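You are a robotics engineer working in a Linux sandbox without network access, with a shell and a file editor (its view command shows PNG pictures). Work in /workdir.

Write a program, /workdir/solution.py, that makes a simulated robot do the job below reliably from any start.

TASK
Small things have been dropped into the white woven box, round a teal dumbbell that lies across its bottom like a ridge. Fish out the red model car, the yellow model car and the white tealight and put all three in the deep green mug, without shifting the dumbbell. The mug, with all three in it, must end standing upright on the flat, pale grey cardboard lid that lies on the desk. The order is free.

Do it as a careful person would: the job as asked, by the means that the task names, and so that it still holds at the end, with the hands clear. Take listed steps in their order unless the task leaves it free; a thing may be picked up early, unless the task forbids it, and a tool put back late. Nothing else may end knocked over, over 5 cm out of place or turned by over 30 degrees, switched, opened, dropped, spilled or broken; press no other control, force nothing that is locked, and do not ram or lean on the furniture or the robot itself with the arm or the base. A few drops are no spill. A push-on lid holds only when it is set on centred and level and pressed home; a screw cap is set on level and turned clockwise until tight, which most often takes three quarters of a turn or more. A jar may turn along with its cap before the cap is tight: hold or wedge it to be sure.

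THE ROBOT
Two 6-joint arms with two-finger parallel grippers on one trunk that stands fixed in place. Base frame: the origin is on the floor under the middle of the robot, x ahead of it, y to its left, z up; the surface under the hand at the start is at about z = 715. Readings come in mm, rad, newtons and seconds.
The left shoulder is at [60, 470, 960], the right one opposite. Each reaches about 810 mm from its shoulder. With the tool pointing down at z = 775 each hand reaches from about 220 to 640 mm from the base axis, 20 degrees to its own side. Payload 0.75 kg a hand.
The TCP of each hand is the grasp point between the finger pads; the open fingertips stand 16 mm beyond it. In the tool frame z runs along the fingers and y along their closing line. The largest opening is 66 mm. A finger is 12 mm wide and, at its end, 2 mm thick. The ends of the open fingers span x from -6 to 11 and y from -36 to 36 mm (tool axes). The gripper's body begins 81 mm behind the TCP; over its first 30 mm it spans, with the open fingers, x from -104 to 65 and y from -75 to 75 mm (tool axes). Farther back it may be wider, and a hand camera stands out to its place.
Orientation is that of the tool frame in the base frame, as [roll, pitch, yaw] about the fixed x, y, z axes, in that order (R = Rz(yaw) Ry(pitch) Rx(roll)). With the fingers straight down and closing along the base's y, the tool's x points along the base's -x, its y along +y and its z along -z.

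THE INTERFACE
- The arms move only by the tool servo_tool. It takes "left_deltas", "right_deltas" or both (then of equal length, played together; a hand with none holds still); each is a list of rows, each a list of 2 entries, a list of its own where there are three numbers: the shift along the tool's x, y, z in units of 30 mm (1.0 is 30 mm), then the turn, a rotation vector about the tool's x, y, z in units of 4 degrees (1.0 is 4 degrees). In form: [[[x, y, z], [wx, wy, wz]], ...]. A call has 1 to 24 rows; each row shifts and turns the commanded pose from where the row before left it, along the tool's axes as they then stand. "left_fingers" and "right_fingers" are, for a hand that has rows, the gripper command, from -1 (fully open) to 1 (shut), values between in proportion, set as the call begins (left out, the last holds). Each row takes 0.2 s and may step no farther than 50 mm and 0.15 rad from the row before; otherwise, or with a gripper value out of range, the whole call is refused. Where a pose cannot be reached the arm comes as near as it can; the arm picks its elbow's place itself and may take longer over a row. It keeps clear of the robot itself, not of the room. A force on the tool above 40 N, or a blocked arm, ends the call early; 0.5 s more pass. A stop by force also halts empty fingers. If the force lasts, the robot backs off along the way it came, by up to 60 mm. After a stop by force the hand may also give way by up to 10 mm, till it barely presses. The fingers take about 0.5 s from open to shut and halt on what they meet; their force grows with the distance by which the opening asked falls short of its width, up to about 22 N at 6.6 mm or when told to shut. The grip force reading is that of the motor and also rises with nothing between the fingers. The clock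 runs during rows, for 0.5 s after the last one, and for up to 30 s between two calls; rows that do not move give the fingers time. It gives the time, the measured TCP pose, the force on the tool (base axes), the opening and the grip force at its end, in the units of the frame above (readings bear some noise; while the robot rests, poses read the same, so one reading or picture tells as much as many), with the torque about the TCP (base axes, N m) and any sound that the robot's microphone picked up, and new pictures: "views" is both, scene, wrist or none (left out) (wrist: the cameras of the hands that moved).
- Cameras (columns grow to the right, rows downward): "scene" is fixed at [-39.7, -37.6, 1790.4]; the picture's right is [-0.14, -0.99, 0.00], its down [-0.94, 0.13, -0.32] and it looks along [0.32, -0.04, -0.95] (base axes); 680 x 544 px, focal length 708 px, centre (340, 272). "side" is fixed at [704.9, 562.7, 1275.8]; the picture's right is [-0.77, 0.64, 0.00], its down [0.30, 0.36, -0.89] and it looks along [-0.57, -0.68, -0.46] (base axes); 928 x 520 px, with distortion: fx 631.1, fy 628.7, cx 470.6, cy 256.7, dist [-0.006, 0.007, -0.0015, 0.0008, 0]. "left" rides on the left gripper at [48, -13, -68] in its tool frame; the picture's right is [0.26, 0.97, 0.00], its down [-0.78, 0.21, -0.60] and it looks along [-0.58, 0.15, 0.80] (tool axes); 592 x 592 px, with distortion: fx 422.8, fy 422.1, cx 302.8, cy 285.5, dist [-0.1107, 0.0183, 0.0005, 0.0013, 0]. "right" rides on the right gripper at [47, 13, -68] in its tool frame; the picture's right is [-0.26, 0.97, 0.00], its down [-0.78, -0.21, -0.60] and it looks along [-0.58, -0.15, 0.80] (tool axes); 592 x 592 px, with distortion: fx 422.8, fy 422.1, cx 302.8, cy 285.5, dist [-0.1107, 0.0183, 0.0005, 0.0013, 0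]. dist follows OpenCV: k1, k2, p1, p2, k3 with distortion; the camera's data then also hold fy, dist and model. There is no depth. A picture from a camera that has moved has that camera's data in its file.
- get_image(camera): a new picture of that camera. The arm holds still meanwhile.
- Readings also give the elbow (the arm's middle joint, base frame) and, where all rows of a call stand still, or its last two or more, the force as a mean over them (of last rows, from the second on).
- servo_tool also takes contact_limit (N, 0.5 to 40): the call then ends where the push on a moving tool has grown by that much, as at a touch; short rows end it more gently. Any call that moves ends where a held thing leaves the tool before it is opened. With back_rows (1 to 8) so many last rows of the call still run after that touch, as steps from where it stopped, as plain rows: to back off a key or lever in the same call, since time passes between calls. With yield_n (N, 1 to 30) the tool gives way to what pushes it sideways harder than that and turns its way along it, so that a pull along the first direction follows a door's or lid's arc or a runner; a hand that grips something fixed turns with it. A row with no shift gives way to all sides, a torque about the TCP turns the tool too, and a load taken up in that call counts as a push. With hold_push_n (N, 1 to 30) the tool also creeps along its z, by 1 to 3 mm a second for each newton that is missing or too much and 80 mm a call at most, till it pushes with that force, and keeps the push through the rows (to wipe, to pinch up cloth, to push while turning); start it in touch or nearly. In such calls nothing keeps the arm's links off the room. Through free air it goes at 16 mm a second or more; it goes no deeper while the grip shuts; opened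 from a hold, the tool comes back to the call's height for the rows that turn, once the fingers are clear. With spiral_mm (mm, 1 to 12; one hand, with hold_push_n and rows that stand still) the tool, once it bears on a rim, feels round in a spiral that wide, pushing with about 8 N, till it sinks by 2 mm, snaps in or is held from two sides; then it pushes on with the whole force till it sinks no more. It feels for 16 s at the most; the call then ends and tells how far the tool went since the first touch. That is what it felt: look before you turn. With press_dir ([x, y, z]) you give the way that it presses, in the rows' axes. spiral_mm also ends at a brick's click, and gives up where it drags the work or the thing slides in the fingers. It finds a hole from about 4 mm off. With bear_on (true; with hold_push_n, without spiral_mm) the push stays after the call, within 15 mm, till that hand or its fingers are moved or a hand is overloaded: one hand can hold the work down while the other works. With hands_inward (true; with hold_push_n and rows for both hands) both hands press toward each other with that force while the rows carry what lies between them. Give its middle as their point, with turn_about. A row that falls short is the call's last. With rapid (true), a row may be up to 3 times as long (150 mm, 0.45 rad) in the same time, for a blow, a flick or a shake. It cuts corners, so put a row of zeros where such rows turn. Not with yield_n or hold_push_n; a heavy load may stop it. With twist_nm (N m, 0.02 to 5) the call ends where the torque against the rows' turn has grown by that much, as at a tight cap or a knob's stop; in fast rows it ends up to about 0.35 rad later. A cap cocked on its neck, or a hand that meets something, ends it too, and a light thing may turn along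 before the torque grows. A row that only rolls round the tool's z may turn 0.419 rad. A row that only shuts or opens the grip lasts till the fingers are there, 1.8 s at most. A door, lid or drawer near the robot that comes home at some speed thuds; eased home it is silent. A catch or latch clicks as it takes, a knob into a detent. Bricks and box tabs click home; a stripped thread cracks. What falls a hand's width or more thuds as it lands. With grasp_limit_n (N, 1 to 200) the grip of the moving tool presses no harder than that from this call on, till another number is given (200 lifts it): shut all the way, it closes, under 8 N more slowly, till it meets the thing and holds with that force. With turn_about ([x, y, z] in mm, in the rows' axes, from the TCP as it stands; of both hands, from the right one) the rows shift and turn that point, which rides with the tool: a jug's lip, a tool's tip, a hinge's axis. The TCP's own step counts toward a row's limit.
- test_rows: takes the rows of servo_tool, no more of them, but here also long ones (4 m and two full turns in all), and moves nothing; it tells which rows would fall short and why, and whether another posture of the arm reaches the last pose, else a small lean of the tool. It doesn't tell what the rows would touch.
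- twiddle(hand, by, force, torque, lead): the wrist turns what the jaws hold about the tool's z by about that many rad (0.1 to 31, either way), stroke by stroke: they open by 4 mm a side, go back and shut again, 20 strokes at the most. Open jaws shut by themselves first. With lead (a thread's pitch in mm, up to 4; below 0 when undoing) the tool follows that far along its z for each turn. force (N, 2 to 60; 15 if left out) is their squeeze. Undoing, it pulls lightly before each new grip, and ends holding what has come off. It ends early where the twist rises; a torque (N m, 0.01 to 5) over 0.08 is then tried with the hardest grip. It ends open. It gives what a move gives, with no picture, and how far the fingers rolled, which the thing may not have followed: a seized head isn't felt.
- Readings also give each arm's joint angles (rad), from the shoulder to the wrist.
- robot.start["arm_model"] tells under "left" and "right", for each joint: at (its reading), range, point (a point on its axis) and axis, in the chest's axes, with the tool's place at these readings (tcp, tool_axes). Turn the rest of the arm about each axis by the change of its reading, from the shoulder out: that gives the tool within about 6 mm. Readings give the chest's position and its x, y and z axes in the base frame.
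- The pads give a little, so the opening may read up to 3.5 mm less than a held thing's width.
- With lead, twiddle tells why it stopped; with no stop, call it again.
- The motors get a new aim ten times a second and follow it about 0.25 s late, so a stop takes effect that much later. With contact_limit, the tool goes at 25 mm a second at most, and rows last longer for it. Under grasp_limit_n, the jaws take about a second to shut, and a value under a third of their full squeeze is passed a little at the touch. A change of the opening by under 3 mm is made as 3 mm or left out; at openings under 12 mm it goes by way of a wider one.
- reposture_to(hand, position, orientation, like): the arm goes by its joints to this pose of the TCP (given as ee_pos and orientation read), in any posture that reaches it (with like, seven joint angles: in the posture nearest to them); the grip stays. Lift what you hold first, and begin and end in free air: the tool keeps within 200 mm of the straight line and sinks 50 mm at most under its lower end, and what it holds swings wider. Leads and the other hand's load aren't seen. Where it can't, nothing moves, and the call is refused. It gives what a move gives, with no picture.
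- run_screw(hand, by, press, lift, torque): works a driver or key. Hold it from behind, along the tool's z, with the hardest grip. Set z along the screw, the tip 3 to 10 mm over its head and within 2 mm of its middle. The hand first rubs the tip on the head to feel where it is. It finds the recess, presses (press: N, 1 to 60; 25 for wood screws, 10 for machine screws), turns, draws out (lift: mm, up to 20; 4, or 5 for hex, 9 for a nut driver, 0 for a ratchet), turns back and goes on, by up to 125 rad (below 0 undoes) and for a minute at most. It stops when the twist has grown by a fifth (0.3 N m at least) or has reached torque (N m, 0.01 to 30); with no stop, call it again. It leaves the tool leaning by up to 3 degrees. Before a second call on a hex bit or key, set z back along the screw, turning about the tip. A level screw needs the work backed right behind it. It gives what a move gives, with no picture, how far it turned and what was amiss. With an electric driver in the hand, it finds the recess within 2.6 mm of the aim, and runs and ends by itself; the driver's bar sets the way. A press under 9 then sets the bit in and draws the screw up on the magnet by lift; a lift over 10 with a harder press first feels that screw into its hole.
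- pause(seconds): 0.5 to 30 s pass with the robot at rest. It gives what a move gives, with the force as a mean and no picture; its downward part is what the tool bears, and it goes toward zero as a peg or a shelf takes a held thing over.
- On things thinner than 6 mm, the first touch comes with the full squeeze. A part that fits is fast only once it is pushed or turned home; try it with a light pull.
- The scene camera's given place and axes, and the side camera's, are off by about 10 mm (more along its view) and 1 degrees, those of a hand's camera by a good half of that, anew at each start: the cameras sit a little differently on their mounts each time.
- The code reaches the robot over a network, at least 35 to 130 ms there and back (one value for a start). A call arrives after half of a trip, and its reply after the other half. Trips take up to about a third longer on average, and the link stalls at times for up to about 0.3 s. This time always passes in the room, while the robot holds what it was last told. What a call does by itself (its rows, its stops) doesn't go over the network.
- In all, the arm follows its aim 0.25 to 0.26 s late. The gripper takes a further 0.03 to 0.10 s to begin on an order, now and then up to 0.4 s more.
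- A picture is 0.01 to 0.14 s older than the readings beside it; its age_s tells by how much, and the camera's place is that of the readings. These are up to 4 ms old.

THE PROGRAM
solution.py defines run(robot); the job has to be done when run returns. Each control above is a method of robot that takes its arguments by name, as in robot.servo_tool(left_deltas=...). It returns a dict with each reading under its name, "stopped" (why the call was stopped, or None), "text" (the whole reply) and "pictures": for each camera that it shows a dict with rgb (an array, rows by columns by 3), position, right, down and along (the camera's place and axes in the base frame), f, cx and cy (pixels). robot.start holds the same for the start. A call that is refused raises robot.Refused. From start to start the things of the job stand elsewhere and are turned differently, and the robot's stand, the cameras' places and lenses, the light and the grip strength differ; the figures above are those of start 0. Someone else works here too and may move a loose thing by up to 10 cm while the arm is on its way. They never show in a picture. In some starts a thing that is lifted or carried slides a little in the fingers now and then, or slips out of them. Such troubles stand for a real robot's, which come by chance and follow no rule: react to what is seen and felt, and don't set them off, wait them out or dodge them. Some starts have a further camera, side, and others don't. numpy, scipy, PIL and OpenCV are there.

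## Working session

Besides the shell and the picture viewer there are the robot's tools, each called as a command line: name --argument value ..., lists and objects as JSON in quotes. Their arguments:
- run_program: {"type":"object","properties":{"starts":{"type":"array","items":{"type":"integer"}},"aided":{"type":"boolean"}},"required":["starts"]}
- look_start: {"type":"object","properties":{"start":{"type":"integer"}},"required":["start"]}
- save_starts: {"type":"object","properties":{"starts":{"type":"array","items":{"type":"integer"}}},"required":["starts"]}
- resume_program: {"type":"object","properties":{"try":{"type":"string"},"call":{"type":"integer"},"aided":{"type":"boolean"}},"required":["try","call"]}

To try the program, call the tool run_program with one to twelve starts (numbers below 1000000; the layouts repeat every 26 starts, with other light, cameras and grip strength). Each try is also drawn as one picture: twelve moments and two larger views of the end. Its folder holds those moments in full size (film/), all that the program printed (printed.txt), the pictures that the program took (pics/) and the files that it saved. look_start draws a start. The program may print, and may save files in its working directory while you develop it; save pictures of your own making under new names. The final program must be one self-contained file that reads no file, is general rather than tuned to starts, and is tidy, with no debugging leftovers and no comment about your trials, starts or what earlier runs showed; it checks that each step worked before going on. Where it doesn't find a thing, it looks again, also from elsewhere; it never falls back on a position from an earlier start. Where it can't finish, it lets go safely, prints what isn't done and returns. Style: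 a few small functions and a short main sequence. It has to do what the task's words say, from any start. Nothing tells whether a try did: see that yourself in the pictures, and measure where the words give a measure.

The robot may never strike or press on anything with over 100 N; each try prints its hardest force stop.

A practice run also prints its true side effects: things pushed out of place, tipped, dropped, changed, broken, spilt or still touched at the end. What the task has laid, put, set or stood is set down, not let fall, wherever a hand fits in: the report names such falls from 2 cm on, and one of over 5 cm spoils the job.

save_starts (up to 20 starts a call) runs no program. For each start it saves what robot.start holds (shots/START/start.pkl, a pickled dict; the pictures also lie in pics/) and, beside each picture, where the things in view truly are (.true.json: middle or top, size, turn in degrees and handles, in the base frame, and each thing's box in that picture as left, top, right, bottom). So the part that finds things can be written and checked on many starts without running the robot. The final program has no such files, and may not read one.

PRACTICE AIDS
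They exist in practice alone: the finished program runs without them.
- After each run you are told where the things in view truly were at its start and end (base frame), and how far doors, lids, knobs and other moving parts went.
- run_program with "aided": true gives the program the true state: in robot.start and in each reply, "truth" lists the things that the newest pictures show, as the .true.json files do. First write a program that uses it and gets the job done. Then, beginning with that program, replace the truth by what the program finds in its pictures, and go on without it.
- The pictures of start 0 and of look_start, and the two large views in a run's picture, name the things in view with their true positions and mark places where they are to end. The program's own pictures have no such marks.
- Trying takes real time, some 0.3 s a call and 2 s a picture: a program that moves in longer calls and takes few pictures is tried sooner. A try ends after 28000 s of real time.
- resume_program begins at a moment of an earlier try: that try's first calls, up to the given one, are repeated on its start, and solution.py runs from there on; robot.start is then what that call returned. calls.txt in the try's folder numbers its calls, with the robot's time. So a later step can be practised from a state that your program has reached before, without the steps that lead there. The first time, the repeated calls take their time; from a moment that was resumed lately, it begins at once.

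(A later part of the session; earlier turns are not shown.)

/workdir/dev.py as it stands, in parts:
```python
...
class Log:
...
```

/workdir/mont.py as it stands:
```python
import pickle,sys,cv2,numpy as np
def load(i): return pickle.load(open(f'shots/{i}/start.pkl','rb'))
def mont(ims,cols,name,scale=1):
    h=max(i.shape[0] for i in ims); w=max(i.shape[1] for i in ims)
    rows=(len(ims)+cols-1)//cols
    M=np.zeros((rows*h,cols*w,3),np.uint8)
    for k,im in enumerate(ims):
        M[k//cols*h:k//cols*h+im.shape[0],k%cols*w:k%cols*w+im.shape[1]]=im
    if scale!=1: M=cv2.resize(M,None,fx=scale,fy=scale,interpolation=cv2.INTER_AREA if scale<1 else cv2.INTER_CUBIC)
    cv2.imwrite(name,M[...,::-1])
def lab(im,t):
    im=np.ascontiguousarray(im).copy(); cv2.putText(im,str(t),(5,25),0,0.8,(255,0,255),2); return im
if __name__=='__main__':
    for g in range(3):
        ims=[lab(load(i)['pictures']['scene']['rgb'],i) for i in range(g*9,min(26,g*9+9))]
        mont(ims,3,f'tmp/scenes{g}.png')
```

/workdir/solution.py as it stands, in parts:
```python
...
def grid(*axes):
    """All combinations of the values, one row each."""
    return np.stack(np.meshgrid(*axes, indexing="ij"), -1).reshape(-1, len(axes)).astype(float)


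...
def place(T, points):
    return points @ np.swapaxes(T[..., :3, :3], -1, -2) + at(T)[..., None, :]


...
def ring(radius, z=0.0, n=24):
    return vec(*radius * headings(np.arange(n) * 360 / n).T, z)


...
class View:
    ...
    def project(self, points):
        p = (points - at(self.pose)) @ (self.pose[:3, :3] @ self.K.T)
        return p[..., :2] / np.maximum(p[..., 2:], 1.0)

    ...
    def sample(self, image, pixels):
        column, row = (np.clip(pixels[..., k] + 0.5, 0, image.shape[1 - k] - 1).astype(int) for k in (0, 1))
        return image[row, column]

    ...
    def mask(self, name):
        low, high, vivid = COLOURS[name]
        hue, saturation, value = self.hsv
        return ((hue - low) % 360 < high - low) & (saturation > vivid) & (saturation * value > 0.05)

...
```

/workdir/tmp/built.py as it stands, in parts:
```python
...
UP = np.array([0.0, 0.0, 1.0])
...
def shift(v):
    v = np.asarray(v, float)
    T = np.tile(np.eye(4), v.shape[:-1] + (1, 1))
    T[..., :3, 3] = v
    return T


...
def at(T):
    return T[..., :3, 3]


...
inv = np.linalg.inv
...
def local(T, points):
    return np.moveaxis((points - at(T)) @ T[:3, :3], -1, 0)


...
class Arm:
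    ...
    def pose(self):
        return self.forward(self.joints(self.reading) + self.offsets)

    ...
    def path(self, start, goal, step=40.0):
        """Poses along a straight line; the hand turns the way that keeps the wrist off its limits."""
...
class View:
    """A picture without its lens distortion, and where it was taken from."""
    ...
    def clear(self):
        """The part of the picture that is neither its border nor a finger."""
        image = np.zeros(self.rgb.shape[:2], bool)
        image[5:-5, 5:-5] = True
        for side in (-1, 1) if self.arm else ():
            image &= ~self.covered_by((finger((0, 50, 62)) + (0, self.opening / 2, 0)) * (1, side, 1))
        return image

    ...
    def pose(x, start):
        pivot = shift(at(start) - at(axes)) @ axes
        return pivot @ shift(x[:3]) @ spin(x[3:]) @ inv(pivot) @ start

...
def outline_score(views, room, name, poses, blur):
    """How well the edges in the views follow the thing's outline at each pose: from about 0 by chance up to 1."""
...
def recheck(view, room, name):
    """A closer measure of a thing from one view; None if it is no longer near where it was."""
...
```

View /workdir/tmp/o.png

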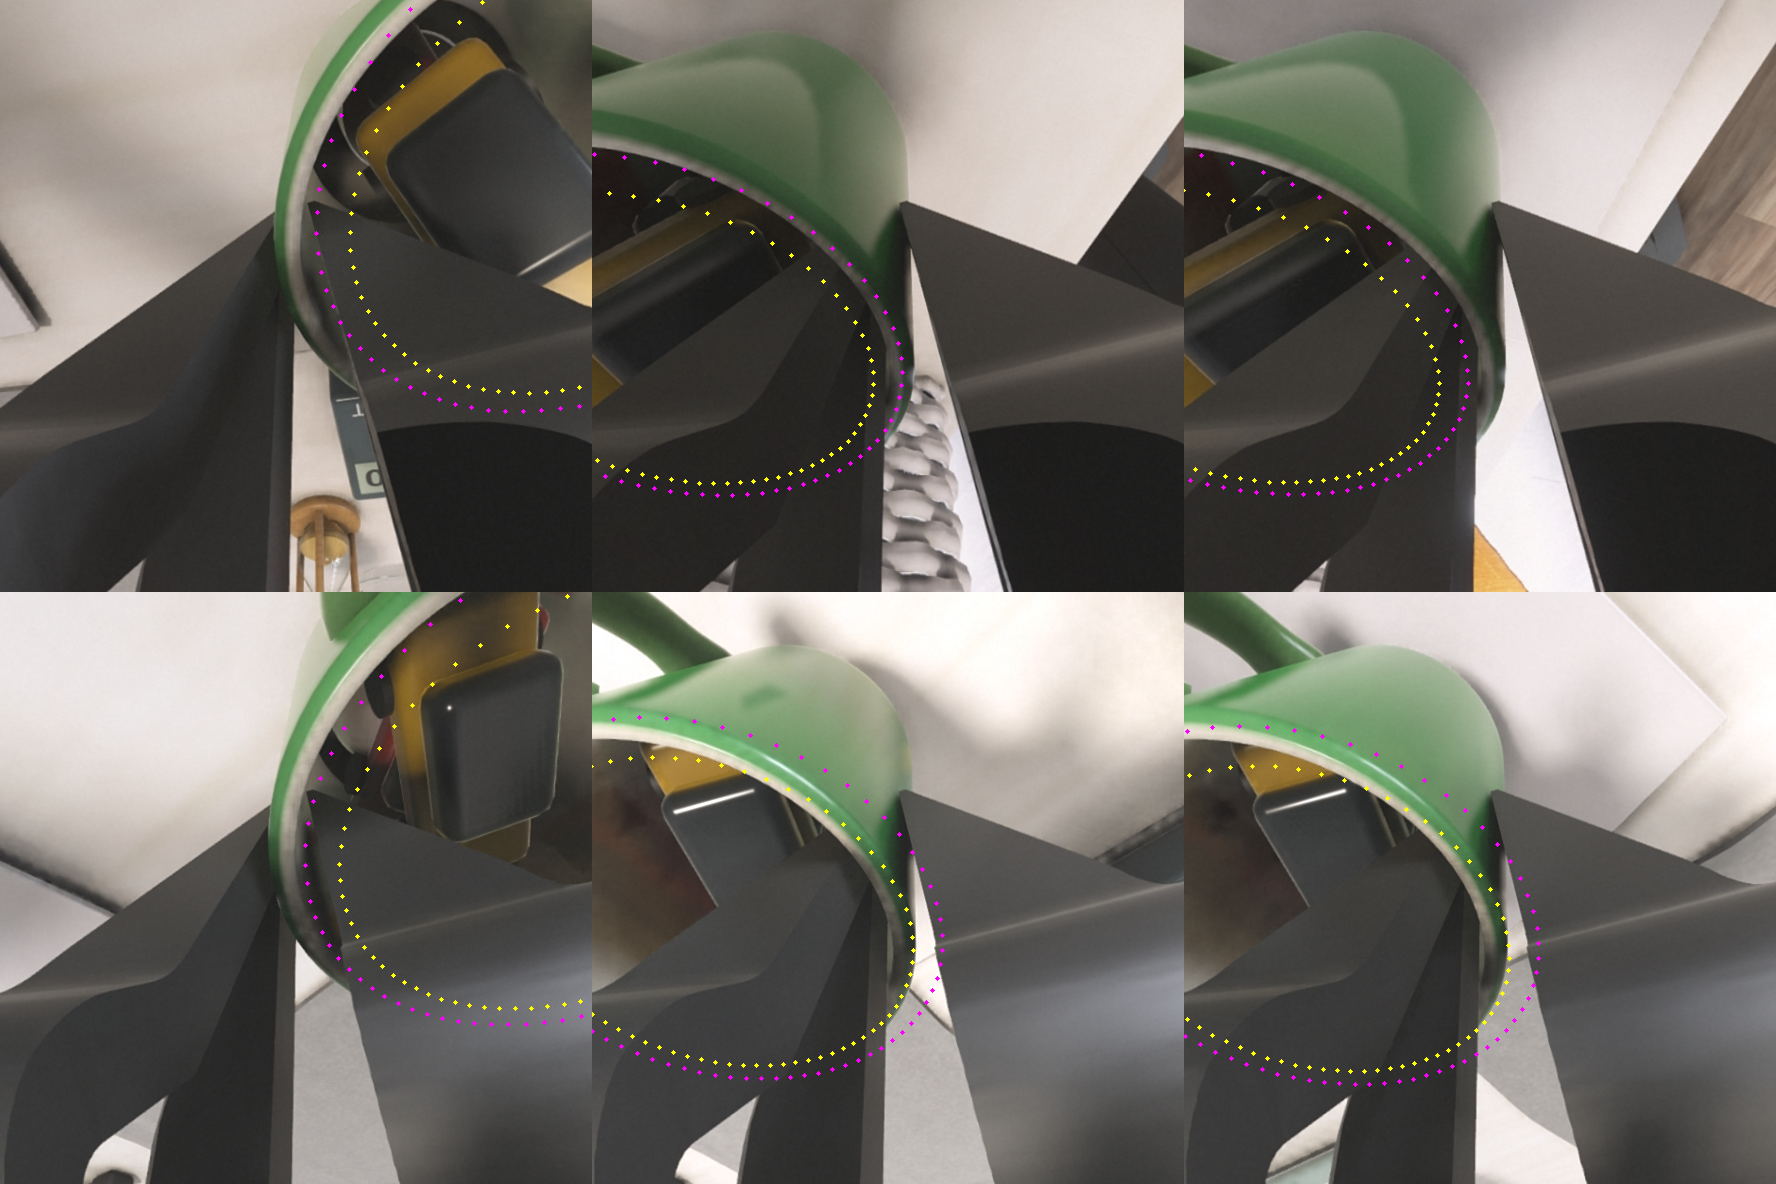

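```bash
cd /workdir && ls runs/030_start730031 runs/031_start730031; cat runs/031_start730031/trace.txt 2>/dev/null | tail -30; cat runs/031_start730031/printed.txt | tail; cat > tmp/sagt.py <<'EOF'
import sys; sys.path.insert(0,'/workdir')
from dev import *
run=int(sys.argv[1])
def tr(v):
    t=v.truth['mug'][0]; return np.array(t['centre'])+[-19*np.cos(np.radians(t['yaw'])),-19*np.sin(np.radians(t['yaw'])),47.5]
for s in sys.argv[2:]:
    L=Log(run,int(s))
    held=[v for v in L.V if v.arm is not None and v.side=='right' and 2<v.opening<8]
    last=-9
    for v in held:
        tool=v.pose@inv(v.arm.mount)
        if v.n!=last+1:
            m=shift(tr(v)); r=recheck(v,{'mug':m},'mug'); h=inv(tool)@r; h0=inv(tool)@m
            print(s,'ref',v.n,at(h0),at(h))
        last=v.n
        drops=np.arange(-3,30.)
        sc=outline_score([v],{},'mug',shift(-drops[:,None]*UP)@tool@h,0.6)
        print('   ',v.n,drops[sc.argmax()],'%.2f'%sc.max(),'true %.1f'%((tool@h0)[2,3]-tr(v)[2]), (sc*100).astype(int)[::2])
EOF
python tmp/sagt.py 32 10030 730031 10024 10027
```

```text
runs/030_start730031:
calls.txt
film
film.png
pics
printed.txt
solution.py

runs/031_start730031:
calls.txt
film
film.png
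pics
printed.txt
solution.py
start [415.4, -74.6, 799.7] 4.6 24.1 [2.6, 3.8, 9.2] None [([373.0, -101.0, 763.0], 0)]
[0, 0, 20] [411.4, -78.8, 799.7] 4.6 23.8 [-2.4, -2.4, -6.5] None [([368.0, -105.0, 763.0], 1)]
[0, 0, 20] [407.0, -82.9, 804.8] 4.6 23.9 [-0.3, 1.0, -13.5] None [([364.0, -111.0, 770.0], 2)]
[0, 0, 0] [407.2, -82.6, 805.7] 4.6 24.0 [1.1, 1.8, -13.4] None [([364.0, -110.0, 770.0], 2)]
[0, -60, 0] [411.6, -138.4, 816.3] 5.8 21.3 [15.1, 14.4, -10.1] None [([371.0, -171.0, 770.0], 5)]
[0, -40, 0] [409.3, -179.1, 813.5] 4.1 24.1 [16.7, 14.0, -10.3] None [([368.0, -211.0, 768.0], 5)]
10030 ref 70 [ 4.9 43.2 -5.5] [ 5.6 36.7 -4.4]
    70 2.0 0.38 true 0.0 [31 33 36 36 35 35 33 32 30 31 31 32 34 35 35 35 35]
10030 ref 76 [ -3.4 -39.3 -12.4] [  3.9 -38.7 -11.6]
    76 0.0 0.43 true 0.0 [15 33 37 26 22 20 15 17 14 17 17 12 12 10 11 12 12]
    77 0.0 0.42 true 1.3 [17 32 36 25 21 19 15 17 16 17 16 14 13 10 11 12 12]
    78 0.0 0.43 true 0.5 [15 33 35 24 21 18 17 17 15 18 17 14 13 11 12 13 12]
    79 0.0 0.41 true 0.5 [16 31 34 26 20 15 13 14 13 17 17 15 15 13 14 15 15]
    80 0.0 0.39 true 0.8 [16 31 32 23 19 15 13 12 11 14 12  9  7  7  8  8  9]
    81 0.0 0.40 true 1.1 [14 31 33 24 21 16 14 14 11 15 13 11  9  8  9 10 11]
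    82 0.0 0.39 true 1.1 [15 30 31 24 20 16 12 13 12 13 12 10  8  8 10 10 11]
    83 0.0 0.41 true 0.9 [17 32 34 24 21 17 14 13 11 13 11  9  9  8  9 11 11]
730031 ref 54 [  2.1  40.9 -14.5] [  6.6  37.  -13.4]
    54 1.0 0.37 true 0.0 [27 34 37 34 31 32 33 33 31 31 31 31 30 31 31 31 31]
730031 ref 60 [  1.  -32.3 -14.7] [  4.7 -37.1 -13.7]
    60 0.0 0.35 true 0.0 [28 31 31 27 29 25 22 14 13 13 12 11 12 11 10 10 10]
    61 0.0 0.36 true 1.2 [28 32 33 29 31 27 25 18 17 17 16 15 14 14 14 13 10]
    62 0.0 0.36 true 1.4 [29 34 33 31 34 29 28 22 20 19 18 17 14 12 12 12 12]
    63 0.0 0.38 true 0.5 [29 35 34 32 35 30 27 22 20 21 21 19 19 19 19 18 17]
    64 0.0 0.37 true 0.4 [29 34 34 32 35 29 26 18 20 19 19 19 17 17 18 16 15]
    65 0.0 0.37 true 0.9 [28 34 33 29 33 28 25 17 17 17 16 14 15 16 16 16 14]
    66 0.0 0.37 true 1.1 [27 35 32 28 32 27 22 16 17 16 14 13 13 14 14 15 16]
    67 0.0 0.36 true 0.5 [28 34 31 27 31 26 22 16 16 15 14 13 13 14 15 16 14]
10024 ref 59 [  3.5  33.9 -12. ] [  4.2  37.5 -11.3]
    59 0.0 0.32 true 0.0 [20 29 26 20 24 21 16 12 11 13 11  8  8  8  8 10  8]
    60 0.0 0.33 true 0.7 [22 32 25 22 26 23 17 12 11 15 13 11 10 10 11 12 11]
    61 -1.0 0.35 true 0.3 [26 35 26 21 25 22 16 13 11 14 13 10  8  7  6  5  5]
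    62 -1.0 0.34 true 1.0 [27 33 26 22 24 22 16 12 11 13 13  9  9  9  9 11  9]
    63 -1.0 0.36 true 0.7 [27 36 28 24 27 24 19 14 12 15 14 10 10  9 10 11 10]
    64 -1.0 0.36 true 1.0 [29 35 29 25 28 25 21 17 15 17 16 11 10  9  8 10  8]
    65 -1.0 0.36 true 1.2 [31 35 30 26 28 25 19 15 14 18 16 12  9  8  9 10  9]
10027 ref 55 [ -0.  -36.2 -13.7] [  4.5 -34.4 -14.6]
    55 0.0 0.35 true 0.0 [23 29 30 23 17 17 11  8  6  8  9  9  8  7  7  7  8]
    56 0.0 0.34 true 1.1 [24 30 30 24 16 20 12 12 10  9 11 11 11 10  9  9  8]
    57 0.0 0.37 true 1.0 [26 34 30 25 20 20 12 12 10 12 11 12 12  9 10 11 10]
    58 0.0 0.39 true 1.5 [28 33 35 28 21 24 15 15 13 12 12 12 13 12 11 11 12]
    59 0.0 0.39 true 0.9 [28 36 35 30 22 25 16 16 14 14 13 15 13 13 14 13 13]
    60 0.0 0.36 true 1.1 [25 32 29 25 19 19 13 12 11 13 12 11 10 11 10 11 11]
    61 0.0 0.36 true 1.1 [24 32 27 21 18 15  8 10  7  7  9 10  9  8  8  9 10]
```

```bash
cd /workdir && ls runs/031_start730031/pics | tail -14; cat runs/031_start730031/solution.py | tail -25; cat > tmp/sagt.py <<'EOF'
import sys; sys.path.insert(0,'/workdir')
from dev import *
run=int(sys.argv[1])
def tr(v):
    t=v.truth['mug'][0]; return np.array(t['centre'])+[-19*np.cos(np.radians(t['yaw'])),-19*np.sin(np.radians(t['yaw'])),47.5]
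def lip(view,poses):
    green=cv2.GaussianBlur(view.mask("mug").astype(np.float32),(0,0),3)
    outer,inner=(view.project(place(poses,ring(r,0,120))) for r in (37,36))
    return ((view.sample(green,outer)-view.sample(green,inner))*view.sample(view.clear,inner)).sum(1)
if __name__=='__main__':
  for s in sys.argv[2:]:
    L=Log(run,int(s))
    held=[v for v in L.V if v.arm is not None and v.side=='right' and 2<v.opening<8]
    last=-9
    for v in held:
        tool=v.pose@inv(v.arm.mount)
        if v.n!=last+1:
            m=shift(tr(v)); o=np.arange(-8,8.1,.5); P=shift(grid(o,o,(0,)))@m; sc=lip(v,P); r=P[sc.argmax()]; h=inv(tool)@r; h0=inv(tool)@m
            print(s,'ref',v.n,at(h0),at(h))
        last=v.n
        drops=np.arange(-3,30.)
        sc=lip(v,shift(-drops[:,None]*UP)@tool@h)
        print('   ',v.n,drops[sc.argmax()],'%.2f'%sc.max(),'true %.1f'%((tool@h0)[2,3]-tr(v)[2]), (sc).astype(int)[::2])
EOF
python tmp/sagt.py 32 10030 730031 10024 10027
```

```text
255_scene.json
255_scene.png
257_right.json
257_right.png
258_scene.json
258_scene.png
260_right.json
260_right.png
261_scene.json
261_scene.png
263_right.json
263_right.png
264_scene.json
264_scene.png
import numpy as np
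from scipy.spatial.transform import Rotation
def run(robot):
    S = {"r": robot.start}
    def tell(tag):
        s = S["r"]
        robot.get_image(camera="right")
        r = robot.get_image(camera="scene")
        print(tag, s["right_ee_pos"], s["right_gripper_width"], s["right_grasp_force"], s["right_wrist_force"], s.get("stopped"), [(t["centre"], t["tilt"]) for t in r["truth"] if t["name"] == "mug"])
    def step(d, n=3):
        R = Rotation.from_euler("xyz", S["r"]["right_orientation"]).as_matrix()
        S["r"] = robot.servo_tool(right_deltas=[[(np.array(d) @ R / 30 / n).tolist(), [0, 0, 0]]] * n)
        tell(d)
    tell("start")
    step([0, 0, 20]); step([0, 0, 20]); step([0, 0, 0]); step([0, -60, 0], 6); step([0, -40, 0], 6)
10030 ref 70 [ 4.9 43.2 -5.5] [ 5.1 36.2 -5.5]
    70 -1.0 13.47 true 0.0 [11 13 12 12 10  8  6  4  3  1  0  0 -1 -3 -4 -5 -6]
10030 ref 76 [ -3.4 -39.3 -12.4] [  3.4 -37.9 -12.3]
    76 0.0 10.10 true 0.0 [ 0  5  7  0  0  0  0 -1 -2 -3 -3 -2 -3 -3 -2 -2 -2]
    77 0.0 10.07 true 1.3 [ 0  5  7  0  0  0  0 -1 -2 -3 -4 -2 -2 -3 -3 -3 -2]
    78 0.0 10.06 true 0.5 [ 0  6  6  0  0  0  0 -1 -2 -3 -3 -2 -3 -3 -3 -2 -2]
    79 0.0 10.04 true 0.5 [ 0  6  6  0  0  0  0 -1 -2 -3 -3 -2 -3 -2 -3 -2 -2]
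    80 0.0 9.96 true 0.8 [ 0  6  6  0  0  0  0  0 -2 -3 -3 -2 -3 -3 -2 -2 -2]
    81 0.0 9.88 true 1.1 [ 0  6  6  0  0  0  0  0 -1 -3 -3 -3 -3 -3 -2 -3 -2]
    82 0.0 9.85 true 1.1 [ 0  7  6  0  0  0  0  0 -1 -2 -3 -3 -3 -3 -3 -3 -2]
    83 0.0 9.86 true 0.9 [ 0  6  6  0  0  0  0  0 -1 -3 -3 -3 -3 -3 -3 -2 -2]
730031 ref 54 [  2.1  40.9 -14.5] [  5.6  35.7 -14.4]
    54 -1.0 12.59 true 0.0 [ 9 12 10  6  3  0  0 -2 -3 -3 -3 -2 -2 -1 -1 -1 -1]
730031 ref 60 [  1.  -32.3 -14.7] [  4.4 -36.7 -14.4]
    60 0.0 12.31 true 0.0 [ 0  8  8  0  1  0  0 -1 -2 -1 -2 -3 -4 -5 -4 -1  0]
    61 0.0 12.29 true 1.2 [ 0  9  8 -1  2  0 -1 -2 -2 -1 -1 -1 -1  0  0  0 -1]
    62 0.0 12.27 true 1.4 [ 0  9  8  0  2  0 -1 -2 -1 -1  0  0 -1 -1 -1 -2 -2]
    63 0.0 12.20 true 0.5 [ 0  9  7  0  2  0  0 -1 -2 -1  0  0 -1 -2 -1 -2 -1]
    64 0.0 12.15 true 0.4 [ 0 10  7  0  1  0  0 -1 -2 -1 -1 -1 -1 -1 -1 -1 -1]
    65 0.0 11.95 true 0.9 [ 0 10  7  0  1  0  0  0 -1 -1 -1 -1  0  0 -1  0  0]
    66 0.0 12.03 true 1.1 [ 0 10  7  0  1  0  0  0  0 -1 -1 -1 -1 -1 -1 -1 -1]
    67 0.0 11.69 true 0.5 [ 1 10  7  0  0  0  0  0  0  0  0 -1 -1 -1 -1 -1  0]
10024 ref 59 [  3.5  33.9 -12. ] [  3.9  37.4 -12. ]
    59 0.0 15.84 true 0.0 [ 0 11 12  2  0 -1 -6 -8 -6 -3 -2 -1 -1 -1 -1 -1 -1]
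    60 0.0 15.81 true 0.7 [ 1 12 11  2  0 -2 -7 -7 -5 -3 -2 -2 -1 -1 -1 -1 -1]
    61 0.0 15.61 true 0.3 [ 1 13 10  1  0 -4 -7 -5 -4 -3 -2 -2 -1 -1 -1 -1 -1]
    62 0.0 15.52 true 1.0 [ 1 13  9  1  0 -5 -7 -5 -4 -2 -2 -1 -1 -1 -1 -1 -1]
    63 0.0 15.62 true 0.7 [ 1 13 10  1 -1 -6 -7 -4 -4 -2 -2 -1 -1 -1 -1 -1 -1]
    64 0.0 15.71 true 1.0 [ 1 13 10  1 -1 -6 -7 -4 -3 -2 -2 -1 -1 -1 -1 -1 -1]
    65 0.0 15.73 true 1.2 [ 1 12 10  2 -1 -6 -7 -4 -3 -2 -2 -1 -1 -1 -1 -1 -1]
10027 ref 55 [ -0.  -36.2 -13.7] [  4.4 -35.5 -14.1]
    55 0.0 11.54 true 0.0 [ 0  7  5  0  0 -2 -2 -1 -1 -1 -1 -2 -3 -4 -3 -3 -3]
    56 0.0 11.50 true 1.1 [ 0  7  5  0  0 -2 -2 -1 -1 -1 -1 -1  0  0 -1 -1 -1]
    57 0.0 11.48 true 1.0 [ 0  7  5  0  0 -2 -2 -1 -1 -1 -1 -1 -1 -1 -1 -1  0]
    58 0.0 11.38 true 1.5 [ 0  7  4  0  0 -1 -2 -1 -1 -1 -1 -1 -1 -1 -1  0 -1]
    59 0.0 11.30 true 0.9 [ 0  7  4  0  0 -1 -2 -1 -1 -1 -1 -1 -1 -1 -1 -1 -1]
    60 0.0 11.19 true 1.1 [ 0  8  4  0  0 -1 -2 -1 -1 -1 -1 -1 -1 -1 -1 -1 -1]
    61 0.0 11.18 true 1.1 [ 0  8  4  0  0 -1 -2 -1 -1 -1 -1 -1 -1 -1 -1 -1 -1]
```

```bash
cd /workdir && cat runs/031_start730031/pics/263_right.json; ls runs/031_start730031/pics/*right.png | tail -7; cat > tmp/sagt2.py <<'EOF'
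import sys; sys.path.insert(0,'/workdir'); sys.path.insert(0,'/workdir/tmp')
from dev import *
from sagt import lip
L=Log(32,730031); arm=L.arms['right']; ref=[v for v in L.V if v.arm is not None and v.side=='right' and 2<v.opening<8][0]
out=[]
for k,f in enumerate(sorted(glob.glob('runs/031_start730031/pics/*right.png'))[-6:]):
    p=json.load(open(f[:-3]+'json')); p['rgb']=cv2.imread(f)[:,:,::-1]
    v=View.__new__(View); v.K=ref.K; v.rgb=cv2.undistort(np.ascontiguousarray(p['rgb']),v.K,np.array(p['dist'])); v.arm=arm; v.opening=4.6; v.pose=ref.pose
    tool=v.pose@inv(arm.mount)
    if k==0:
        o=np.arange(-6,6.1,.5); best=None
        for sgn in(-1,1):
            P=shift(grid(o,o,(0,)))@shift(place(tool,np.array([[4,36.5*sgn,-12.]]))[0]); sc=lip(v,P)
            if best is None or sc.max()>best[0]: best=(sc.max(),P[sc.argmax()])
        m=best[1]; print(best[0],local(tool,at(m)))
    drops=np.arange(-3,30.)
    sc=lip(v,shift(-drops[:,None]*UP)@m)
    print(f[-13:],drops[sc.argmax()],'%.1f'%sc.max(),sc.astype(int)[::2])
    im=v.rgb.copy()
    for q in v.project(at(m)-drops[sc.argmax()]*UP+ring(36.5,0,72)):
        if abs(q).max()<2000: cv2.circle(im,tuple(int(x) for x in q),2,(255,0,255),-1)
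    out.append(im[:,:,::-1])
cv2.imwrite('tmp/o.png',np.vstack([np.hstack(out[:3]),np.hstack(out[3:])]))
EOF
python tmp/sagt2.py
```

```text
{"position": [437.4, -225.9, 877.3], "right": [-0.8984, -0.4346, 0.0628], "down": [-0.2906, 0.6955, 0.6572], "along": [-0.3292, 0.5722, -0.7511], "f": 422.8, "cx": 302.8, "cy": 285.5, "fy": 422.1, "dist": [-0.1107, 0.0183, 0.0005, 0.0013, 0], "model": "radial", "age_s": 0.044}runs/031_start730031/pics/248_right.png
runs/031_start730031/pics/251_right.png
runs/031_start730031/pics/254_right.png
runs/031_start730031/pics/257_right.png
runs/031_start730031/pics/260_right.png
runs/031_start730031/pics/263_right.pngTraceback (most recent call last):
  File "/workdir/tmp/sagt2.py", line 3, in <module>
    from sagt import lip
  File "/workdir/tmp/sagt.py", line 3, in <module>
    run=int(sys.argv[1])
            ~~~~~~~~^^^
IndexError: list index out of range
```

View /workdir/tmp/o.png

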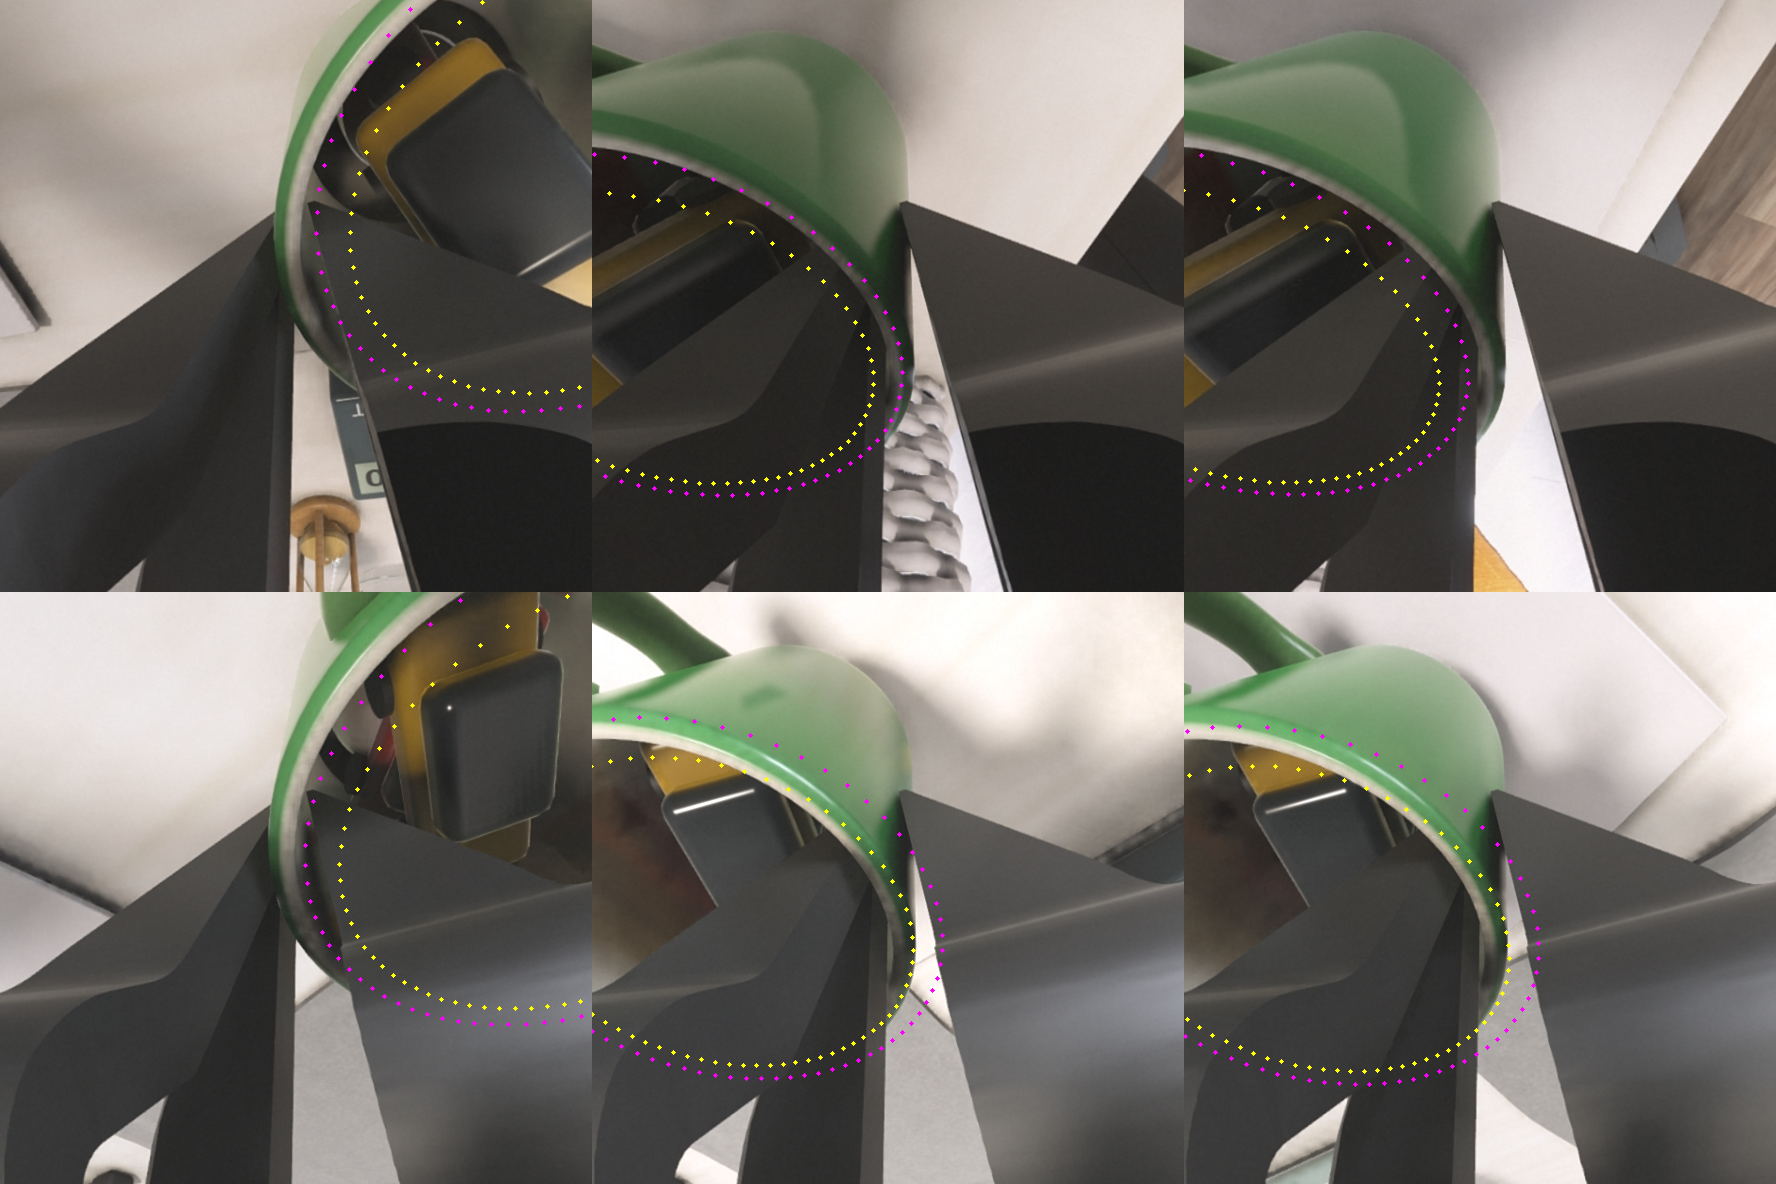

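```bash
cd /workdir && sed -i 's/^run=int(sys.argv\[1\])/run=int((sys.argv+[0])[1])/' tmp/sagt.py && python tmp/sagt2.py
```

```text
12.480555 [  3.3  35.2 -12. ]
248_right.png 1.0 12.9 [ 5 11 12 10  6  3  1  0 -1 -3 -4 -4 -3 -3 -3 -3 -4]
251_right.png -1.0 10.6 [ 9 10  7  3  0 -1 -2 -5 -7 -8 -8 -8 -7 -6 -5 -4 -3]
254_right.png -1.0 10.3 [ 9 10  6  2  0 -1 -3 -6 -8 -9 -9 -8 -6 -5 -3 -3 -2]
257_right.png -1.0 10.3 [ 9 10  6  2  0 -1 -3 -6 -8 -9 -9 -8 -6 -6 -4 -3 -2]
260_right.png 13.0 13.0 [ 0  1  1  1  4  6 10 12 12 10  7  5  4  3  2  1  0]
263_right.png 2.0 11.2 [ 5  8 11 10  6  2  0  0 -1 -2 -3 -4 -4 -4 -2 -2 -1]
```

View /workdir/tmp/o.png

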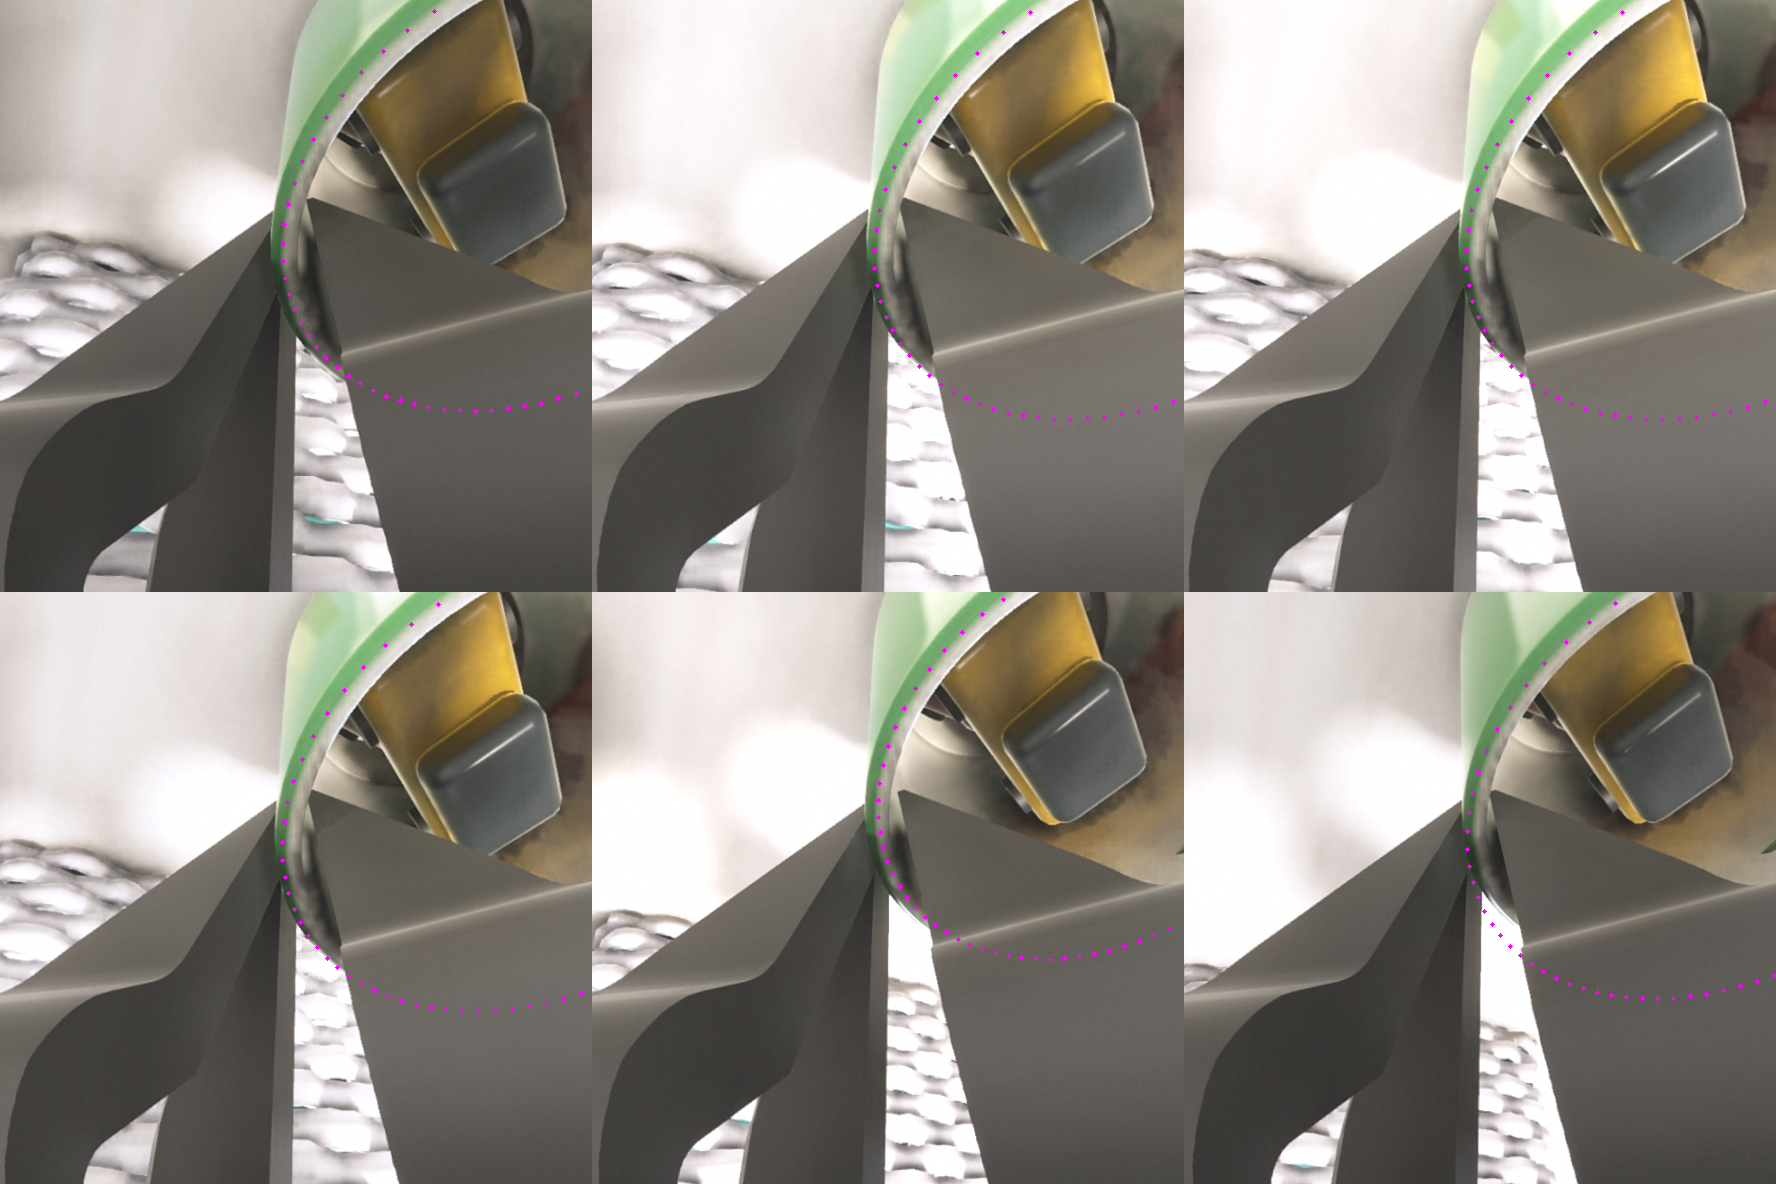

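```bash
cd /workdir && cat > tmp/sagt3.py <<'EOF'
import sys; sys.path.insert(0,'/workdir'); sys.path.insert(0,'/workdir/tmp')
from dev import *
def tr(v):
    t=v.truth['mug'][0]; return np.array(t['centre'])+[-19*np.cos(np.radians(t['yaw'])),-19*np.sin(np.radians(t['yaw'])),47.5]
def sets():
    L=Log(32,730031); arm=L.arms['right']; ref=[v for v in L.V if v.arm is not None and v.side=='right' and 2<v.opening<8][0]
    S=[]
    for k,f in enumerate(sorted(glob.glob('runs/031_start730031/pics/*right.png'))[-6:]):
        p=json.load(open(f[:-3]+'json')); p['rgb']=cv2.imread(f)[:,:,::-1]
        v=View.__new__(View); v.K=ref.K; v.rgb=cv2.undistort(np.ascontiguousarray(p['rgb']),v.K,np.array(p['dist'])); v.arm=arm; v.opening=[4.6,4.6,4.6,4.6,5.8,4.1][k]; v.pose=ref.pose; v.n=k; v.sgn=1
        S.append(v)
    yield 'slide',S
    for s in(10030,730031,10024,10027):
        L=Log(32,s); held=[v for v in L.V if v.arm is not None and v.side=='right' and 2<v.opening<8]; S=[]
        for v in held:
            v.sgn=np.sign(local(v.pose@inv(v.arm.mount),tr(v))[1])
            if S and v.n!=S[-1].n+1: yield s,S; S=[]
            S.append(v)
        yield s,S
if __name__=='__main__':
    out=[]
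    for name,S in sets():
        for v in ([S[0],S[4],S[5]] if name=='slide' else S[:1]):
            im=v.rgb[150:480,220:400].copy(); m=v.mask('mug')[150:480,220:400]; c=v.clear[150:480,220:400]
            a=im.copy(); a[m]=(255,0,255); a[~c]=a[~c]//2+np.array([0,0,60],np.uint8)
            out.append(np.vstack([im,a])[:,:,::-1])
    cv2.imwrite('tmp/o.png',np.hstack(out))
EOF
python tmp/sagt3.py
```

```text
(no output)
```

View /workdir/tmp/o.png

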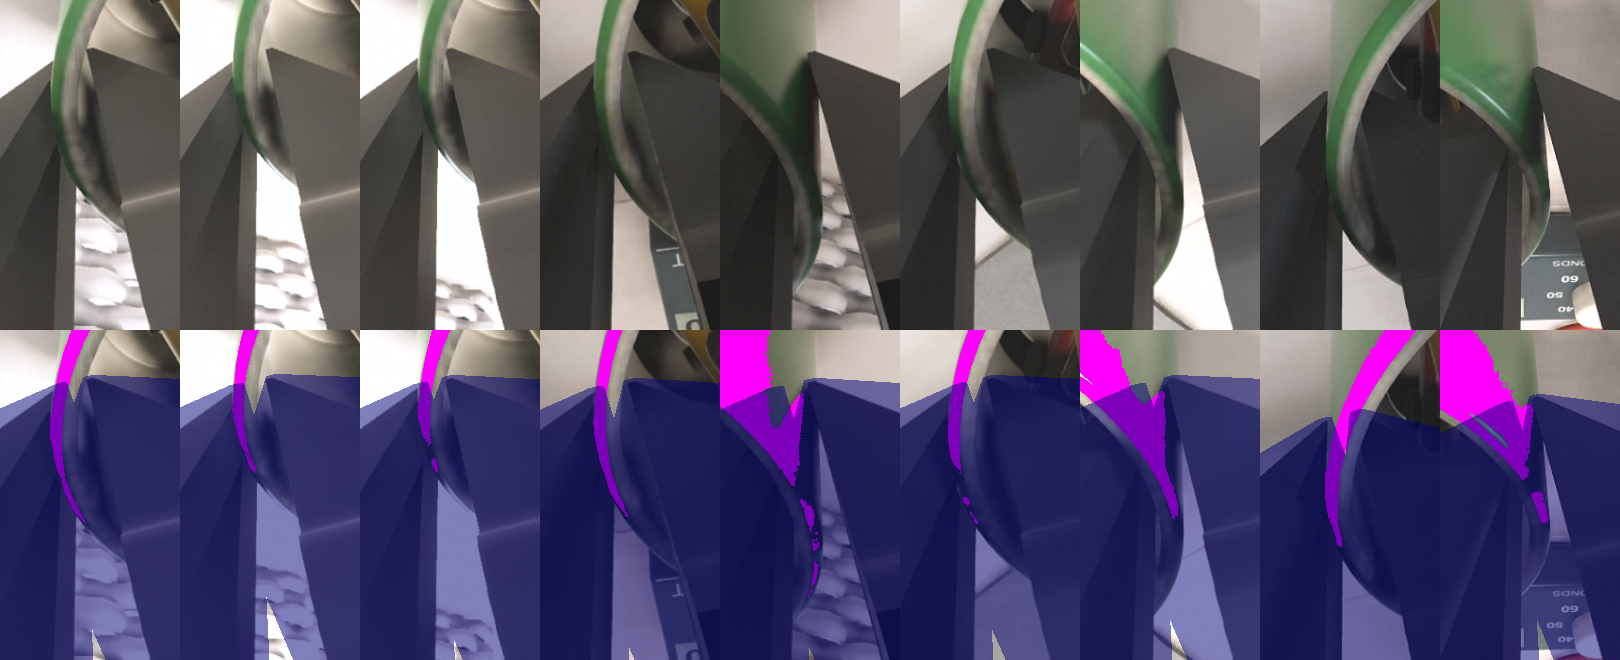

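```bash
cd /workdir && cat > tmp/sagt4.py <<'EOF'
import sys; sys.path.insert(0,'/workdir'); sys.path.insert(0,'/workdir/tmp')
from sagt3 import *
def fit(v,W=1.0):
    tool=v.pose@inv(v.arm.mount)
    c=place(tool,grid(np.arange(1,8.1,1),v.sgn*np.arange(34,39.1,.5),np.arange(-20,15)))
    def step(image,r,dz):
        image=cv2.GaussianBlur(image.astype(np.float32),(0,0),2)
        outer,inner=(v.sample(image,v.project(c[:,None]+ring(r+k,dz,90))) for k in(.6,-.6))
        return np.clip(outer-inner,-1,1).sum(1)
    a=step(v.mask('mug'),36.5,0); b=step(np.log(v.rgb.sum(2)+60.),38.6,-1.5)
    sc=a+W*b; k=sc.argmax()
    return local(tool,c[k]),a[k],b[k],sc.reshape(-1,35).max(0)
for name,S in sets():
    print(name)
    for v in S:
        t=time.time(); h,a,b,pr=fit(v); print('  ',v.n,h,'%.1f %.1f'%(a,b),pr.astype(int)[::2],'%.2fs'%(time.time()-t))
EOF
python tmp/sagt4.py
```

```text
slide
   0 [  3.  35. -11.] 18.1 7.6 [16 19 23 24 24 23 21 17 16 16 15 14 11 11 10  8  5  3] 0.16s
   1 [  3.   35.5 -11. ] 18.8 7.0 [16 19 22 24 25 23 21 17 16 15 15 12 11 11  8  5  3  2] 0.15s
   2 [  3.   35.5 -11. ] 18.7 7.0 [16 19 23 24 25 23 21 17 16 15 15 12 11 10  8  5  3  3] 0.14s
   3 [  3.   35.5 -11. ] 18.8 7.5 [17 19 23 24 25 24 21 17 16 15 15 12 11 10  8  4  3  3] 0.15s
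   4 [ 3. 35. -1.] 15.9 7.9 [14 14 15 17 18 19 20 21 23 23 22 22 21 17 17 15 13 11] 0.15s
   5 [ 2. 36. -3.] 15.7 6.6 [13 14 16 17 18 20 19 21 21 21 21 20 15 13 10  9  7  4] 0.15s
10030
   70 [  6.   36.5 -10. ] 16.6 6.5 [11 14 18 18 21 23 23 22 20 17 16 17 16 16 16 15 15 14] 0.13s
10030
   76 [  5. -36. -17.] 21.6 12.5 [28 34 30 25 21 18 12  7  7  7  7  8  7  7  7  6  5  5] 0.13s
   77 [  5. -36. -17.] 21.3 13.3 [28 34 31 25 21 18 12  8  7  8  7  8  7  7  7  6  6  4] 0.13s
   78 [  5. -36. -17.] 21.6 14.0 [28 33 31 25 21 18 12  8  7  8  7  8  7  6  6  5  6  5] 0.13s
   79 [  5. -36. -17.] 20.9 14.8 [27 31 30 26 21 18 12  8  7  7  7  7  7  6  7  6  6  5] 0.14s
   80 [  5. -36. -17.] 22.1 15.4 [28 33 32 26 22 19 12  9  8  6  7  7  6  7  7  5  5  5] 0.14s
   81 [  5. -36. -17.] 22.7 14.7 [29 34 34 26 21 18 12  9  8  7  7  7  6  6  6  6  4  4] 0.14s
   82 [  5. -36. -17.] 23.3 14.8 [31 35 34 26 21 18 13  9  8  7  6  6  6  6  7  6  4  4] 0.13s
   83 [  5. -36. -17.] 23.4 14.7 [29 35 34 27 21 19 12  9  8  6  6  6  6  5  6  5  3  3] 0.13s
730031
   54 [  5.  35. -16.] 15.0 7.3 [19 21 22 20 16 17 16 16 15 15 15 14 14 13 12 12 11  9] 0.10s
730031
   60 [  5.  -35.5 -17. ] 21.4 11.1 [25 29 28 24 19 15 12 11  8  5  3  3  2  3  2  4  5  6] 0.10s
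   61 [  5.  -35.5 -17. ] 21.7 10.6 [25 28 28 23 18 15 13 12  9  6  4  2  3  5  6  6  6  4] 0.10s
   62 [  5.  -35.5 -17. ] 22.1 9.2 [25 27 27 21 18 14 12 12  8  6  4  3  3  3  3  3  3  2] 0.10s
   63 [  5.  -35.5 -17. ] 22.4 9.2 [25 28 28 23 18 14 13 12  8  5  4  3  2  2  2  3  4  3] 0.10s
   64 [  5.  -35.5 -17. ] 22.3 10.1 [26 28 27 22 18 14 11 11  7  4  3  2  2  2  3  3  3  3] 0.09s
   65 [  5.  -35.5 -17. ] 21.9 9.6 [27 28 27 22 18 13 11 10  7  4  3  3  3  3  3  4  4  4] 0.09s
   66 [  5.  -35.5 -17. ] 22.8 9.2 [25 28 28 23 19 15 11 10  6  4  4  3  3  2  2  3  4  3] 0.09s
   67 [  5.  -35.5 -17. ] 22.3 9.1 [26 28 27 22 18 14 11  9  6  4  4  3  3  3  3  3  3  3] 0.10s
10024
   59 [  4.  36. -15.] 25.7 3.8 [20 25 26 25 20 23 19 19 18 14 10  8  7  5  2  2  2  2] 0.12s
   60 [  5.   36.5 -17. ] 23.5 6.7 [22 26 27 25 20 23 19 18 17 14 10  8  6  4  2  2  2  3] 0.12s
   61 [  4.  36. -15.] 26.4 3.4 [20 25 27 24 20 22 19 18 17 14  9  8  6  2  3  3  2  3] 0.13s
   62 [  4.  36. -15.] 26.4 4.0 [21 25 27 25 20 23 19 19 17 13 10  8  6  2  3  3  3  3] 0.10s
   63 [  4.  36. -15.] 26.6 4.0 [21 26 28 25 21 23 19 19 17 14 10  8  5  2  3  3  3  3] 0.09s
   64 [  4.  36. -15.] 26.0 3.9 [21 26 27 25 21 23 20 19 18 14 10  9  5  2  3  3  3  3] 0.09s
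   65 [  5.   36.5 -17. ] 24.2 5.8 [23 26 27 25 21 23 20 19 17 14 10  8  4  3  3  3  3  3] 0.09s
10027
   55 [  4.  -35.5 -13. ] 18.4 6.2 [19 22 23 23 22 19 14 13 12  9  8  7  7  6  6  5  4  1] 0.09s
   56 [  5. -35. -15.] 21.5 4.3 [17 22 25 22 21 17 14 13 12 10  8  7  7  7  7  6  6  4] 0.09s
   57 [  5. -35. -15.] 20.0 6.5 [16 22 23 24 21 18 15 13 12  9  8  7  7  6  7  6  6  4] 0.09s
   58 [  4.  -35.5 -13. ] 18.3 10.7 [18 22 25 26 26 20 15 13 13  9  8  7  7  7  6  6  5  5] 0.09s
   59 [  4.  -35.5 -13. ] 17.5 10.7 [17 21 23 26 24 19 15 13 12  9  8  7  7  6  6  5  5  4] 0.09s
   60 [  5. -35. -15.] 18.9 6.2 [17 22 23 23 20 17 15 13 10  8  6  6  6  6  6  6  5  5] 0.09s
   61 [  5. -35. -15.] 19.5 6.2 [17 22 23 24 22 18 15 13 11  8  6  6  6  6  6  5  5  4] 0.09s
```

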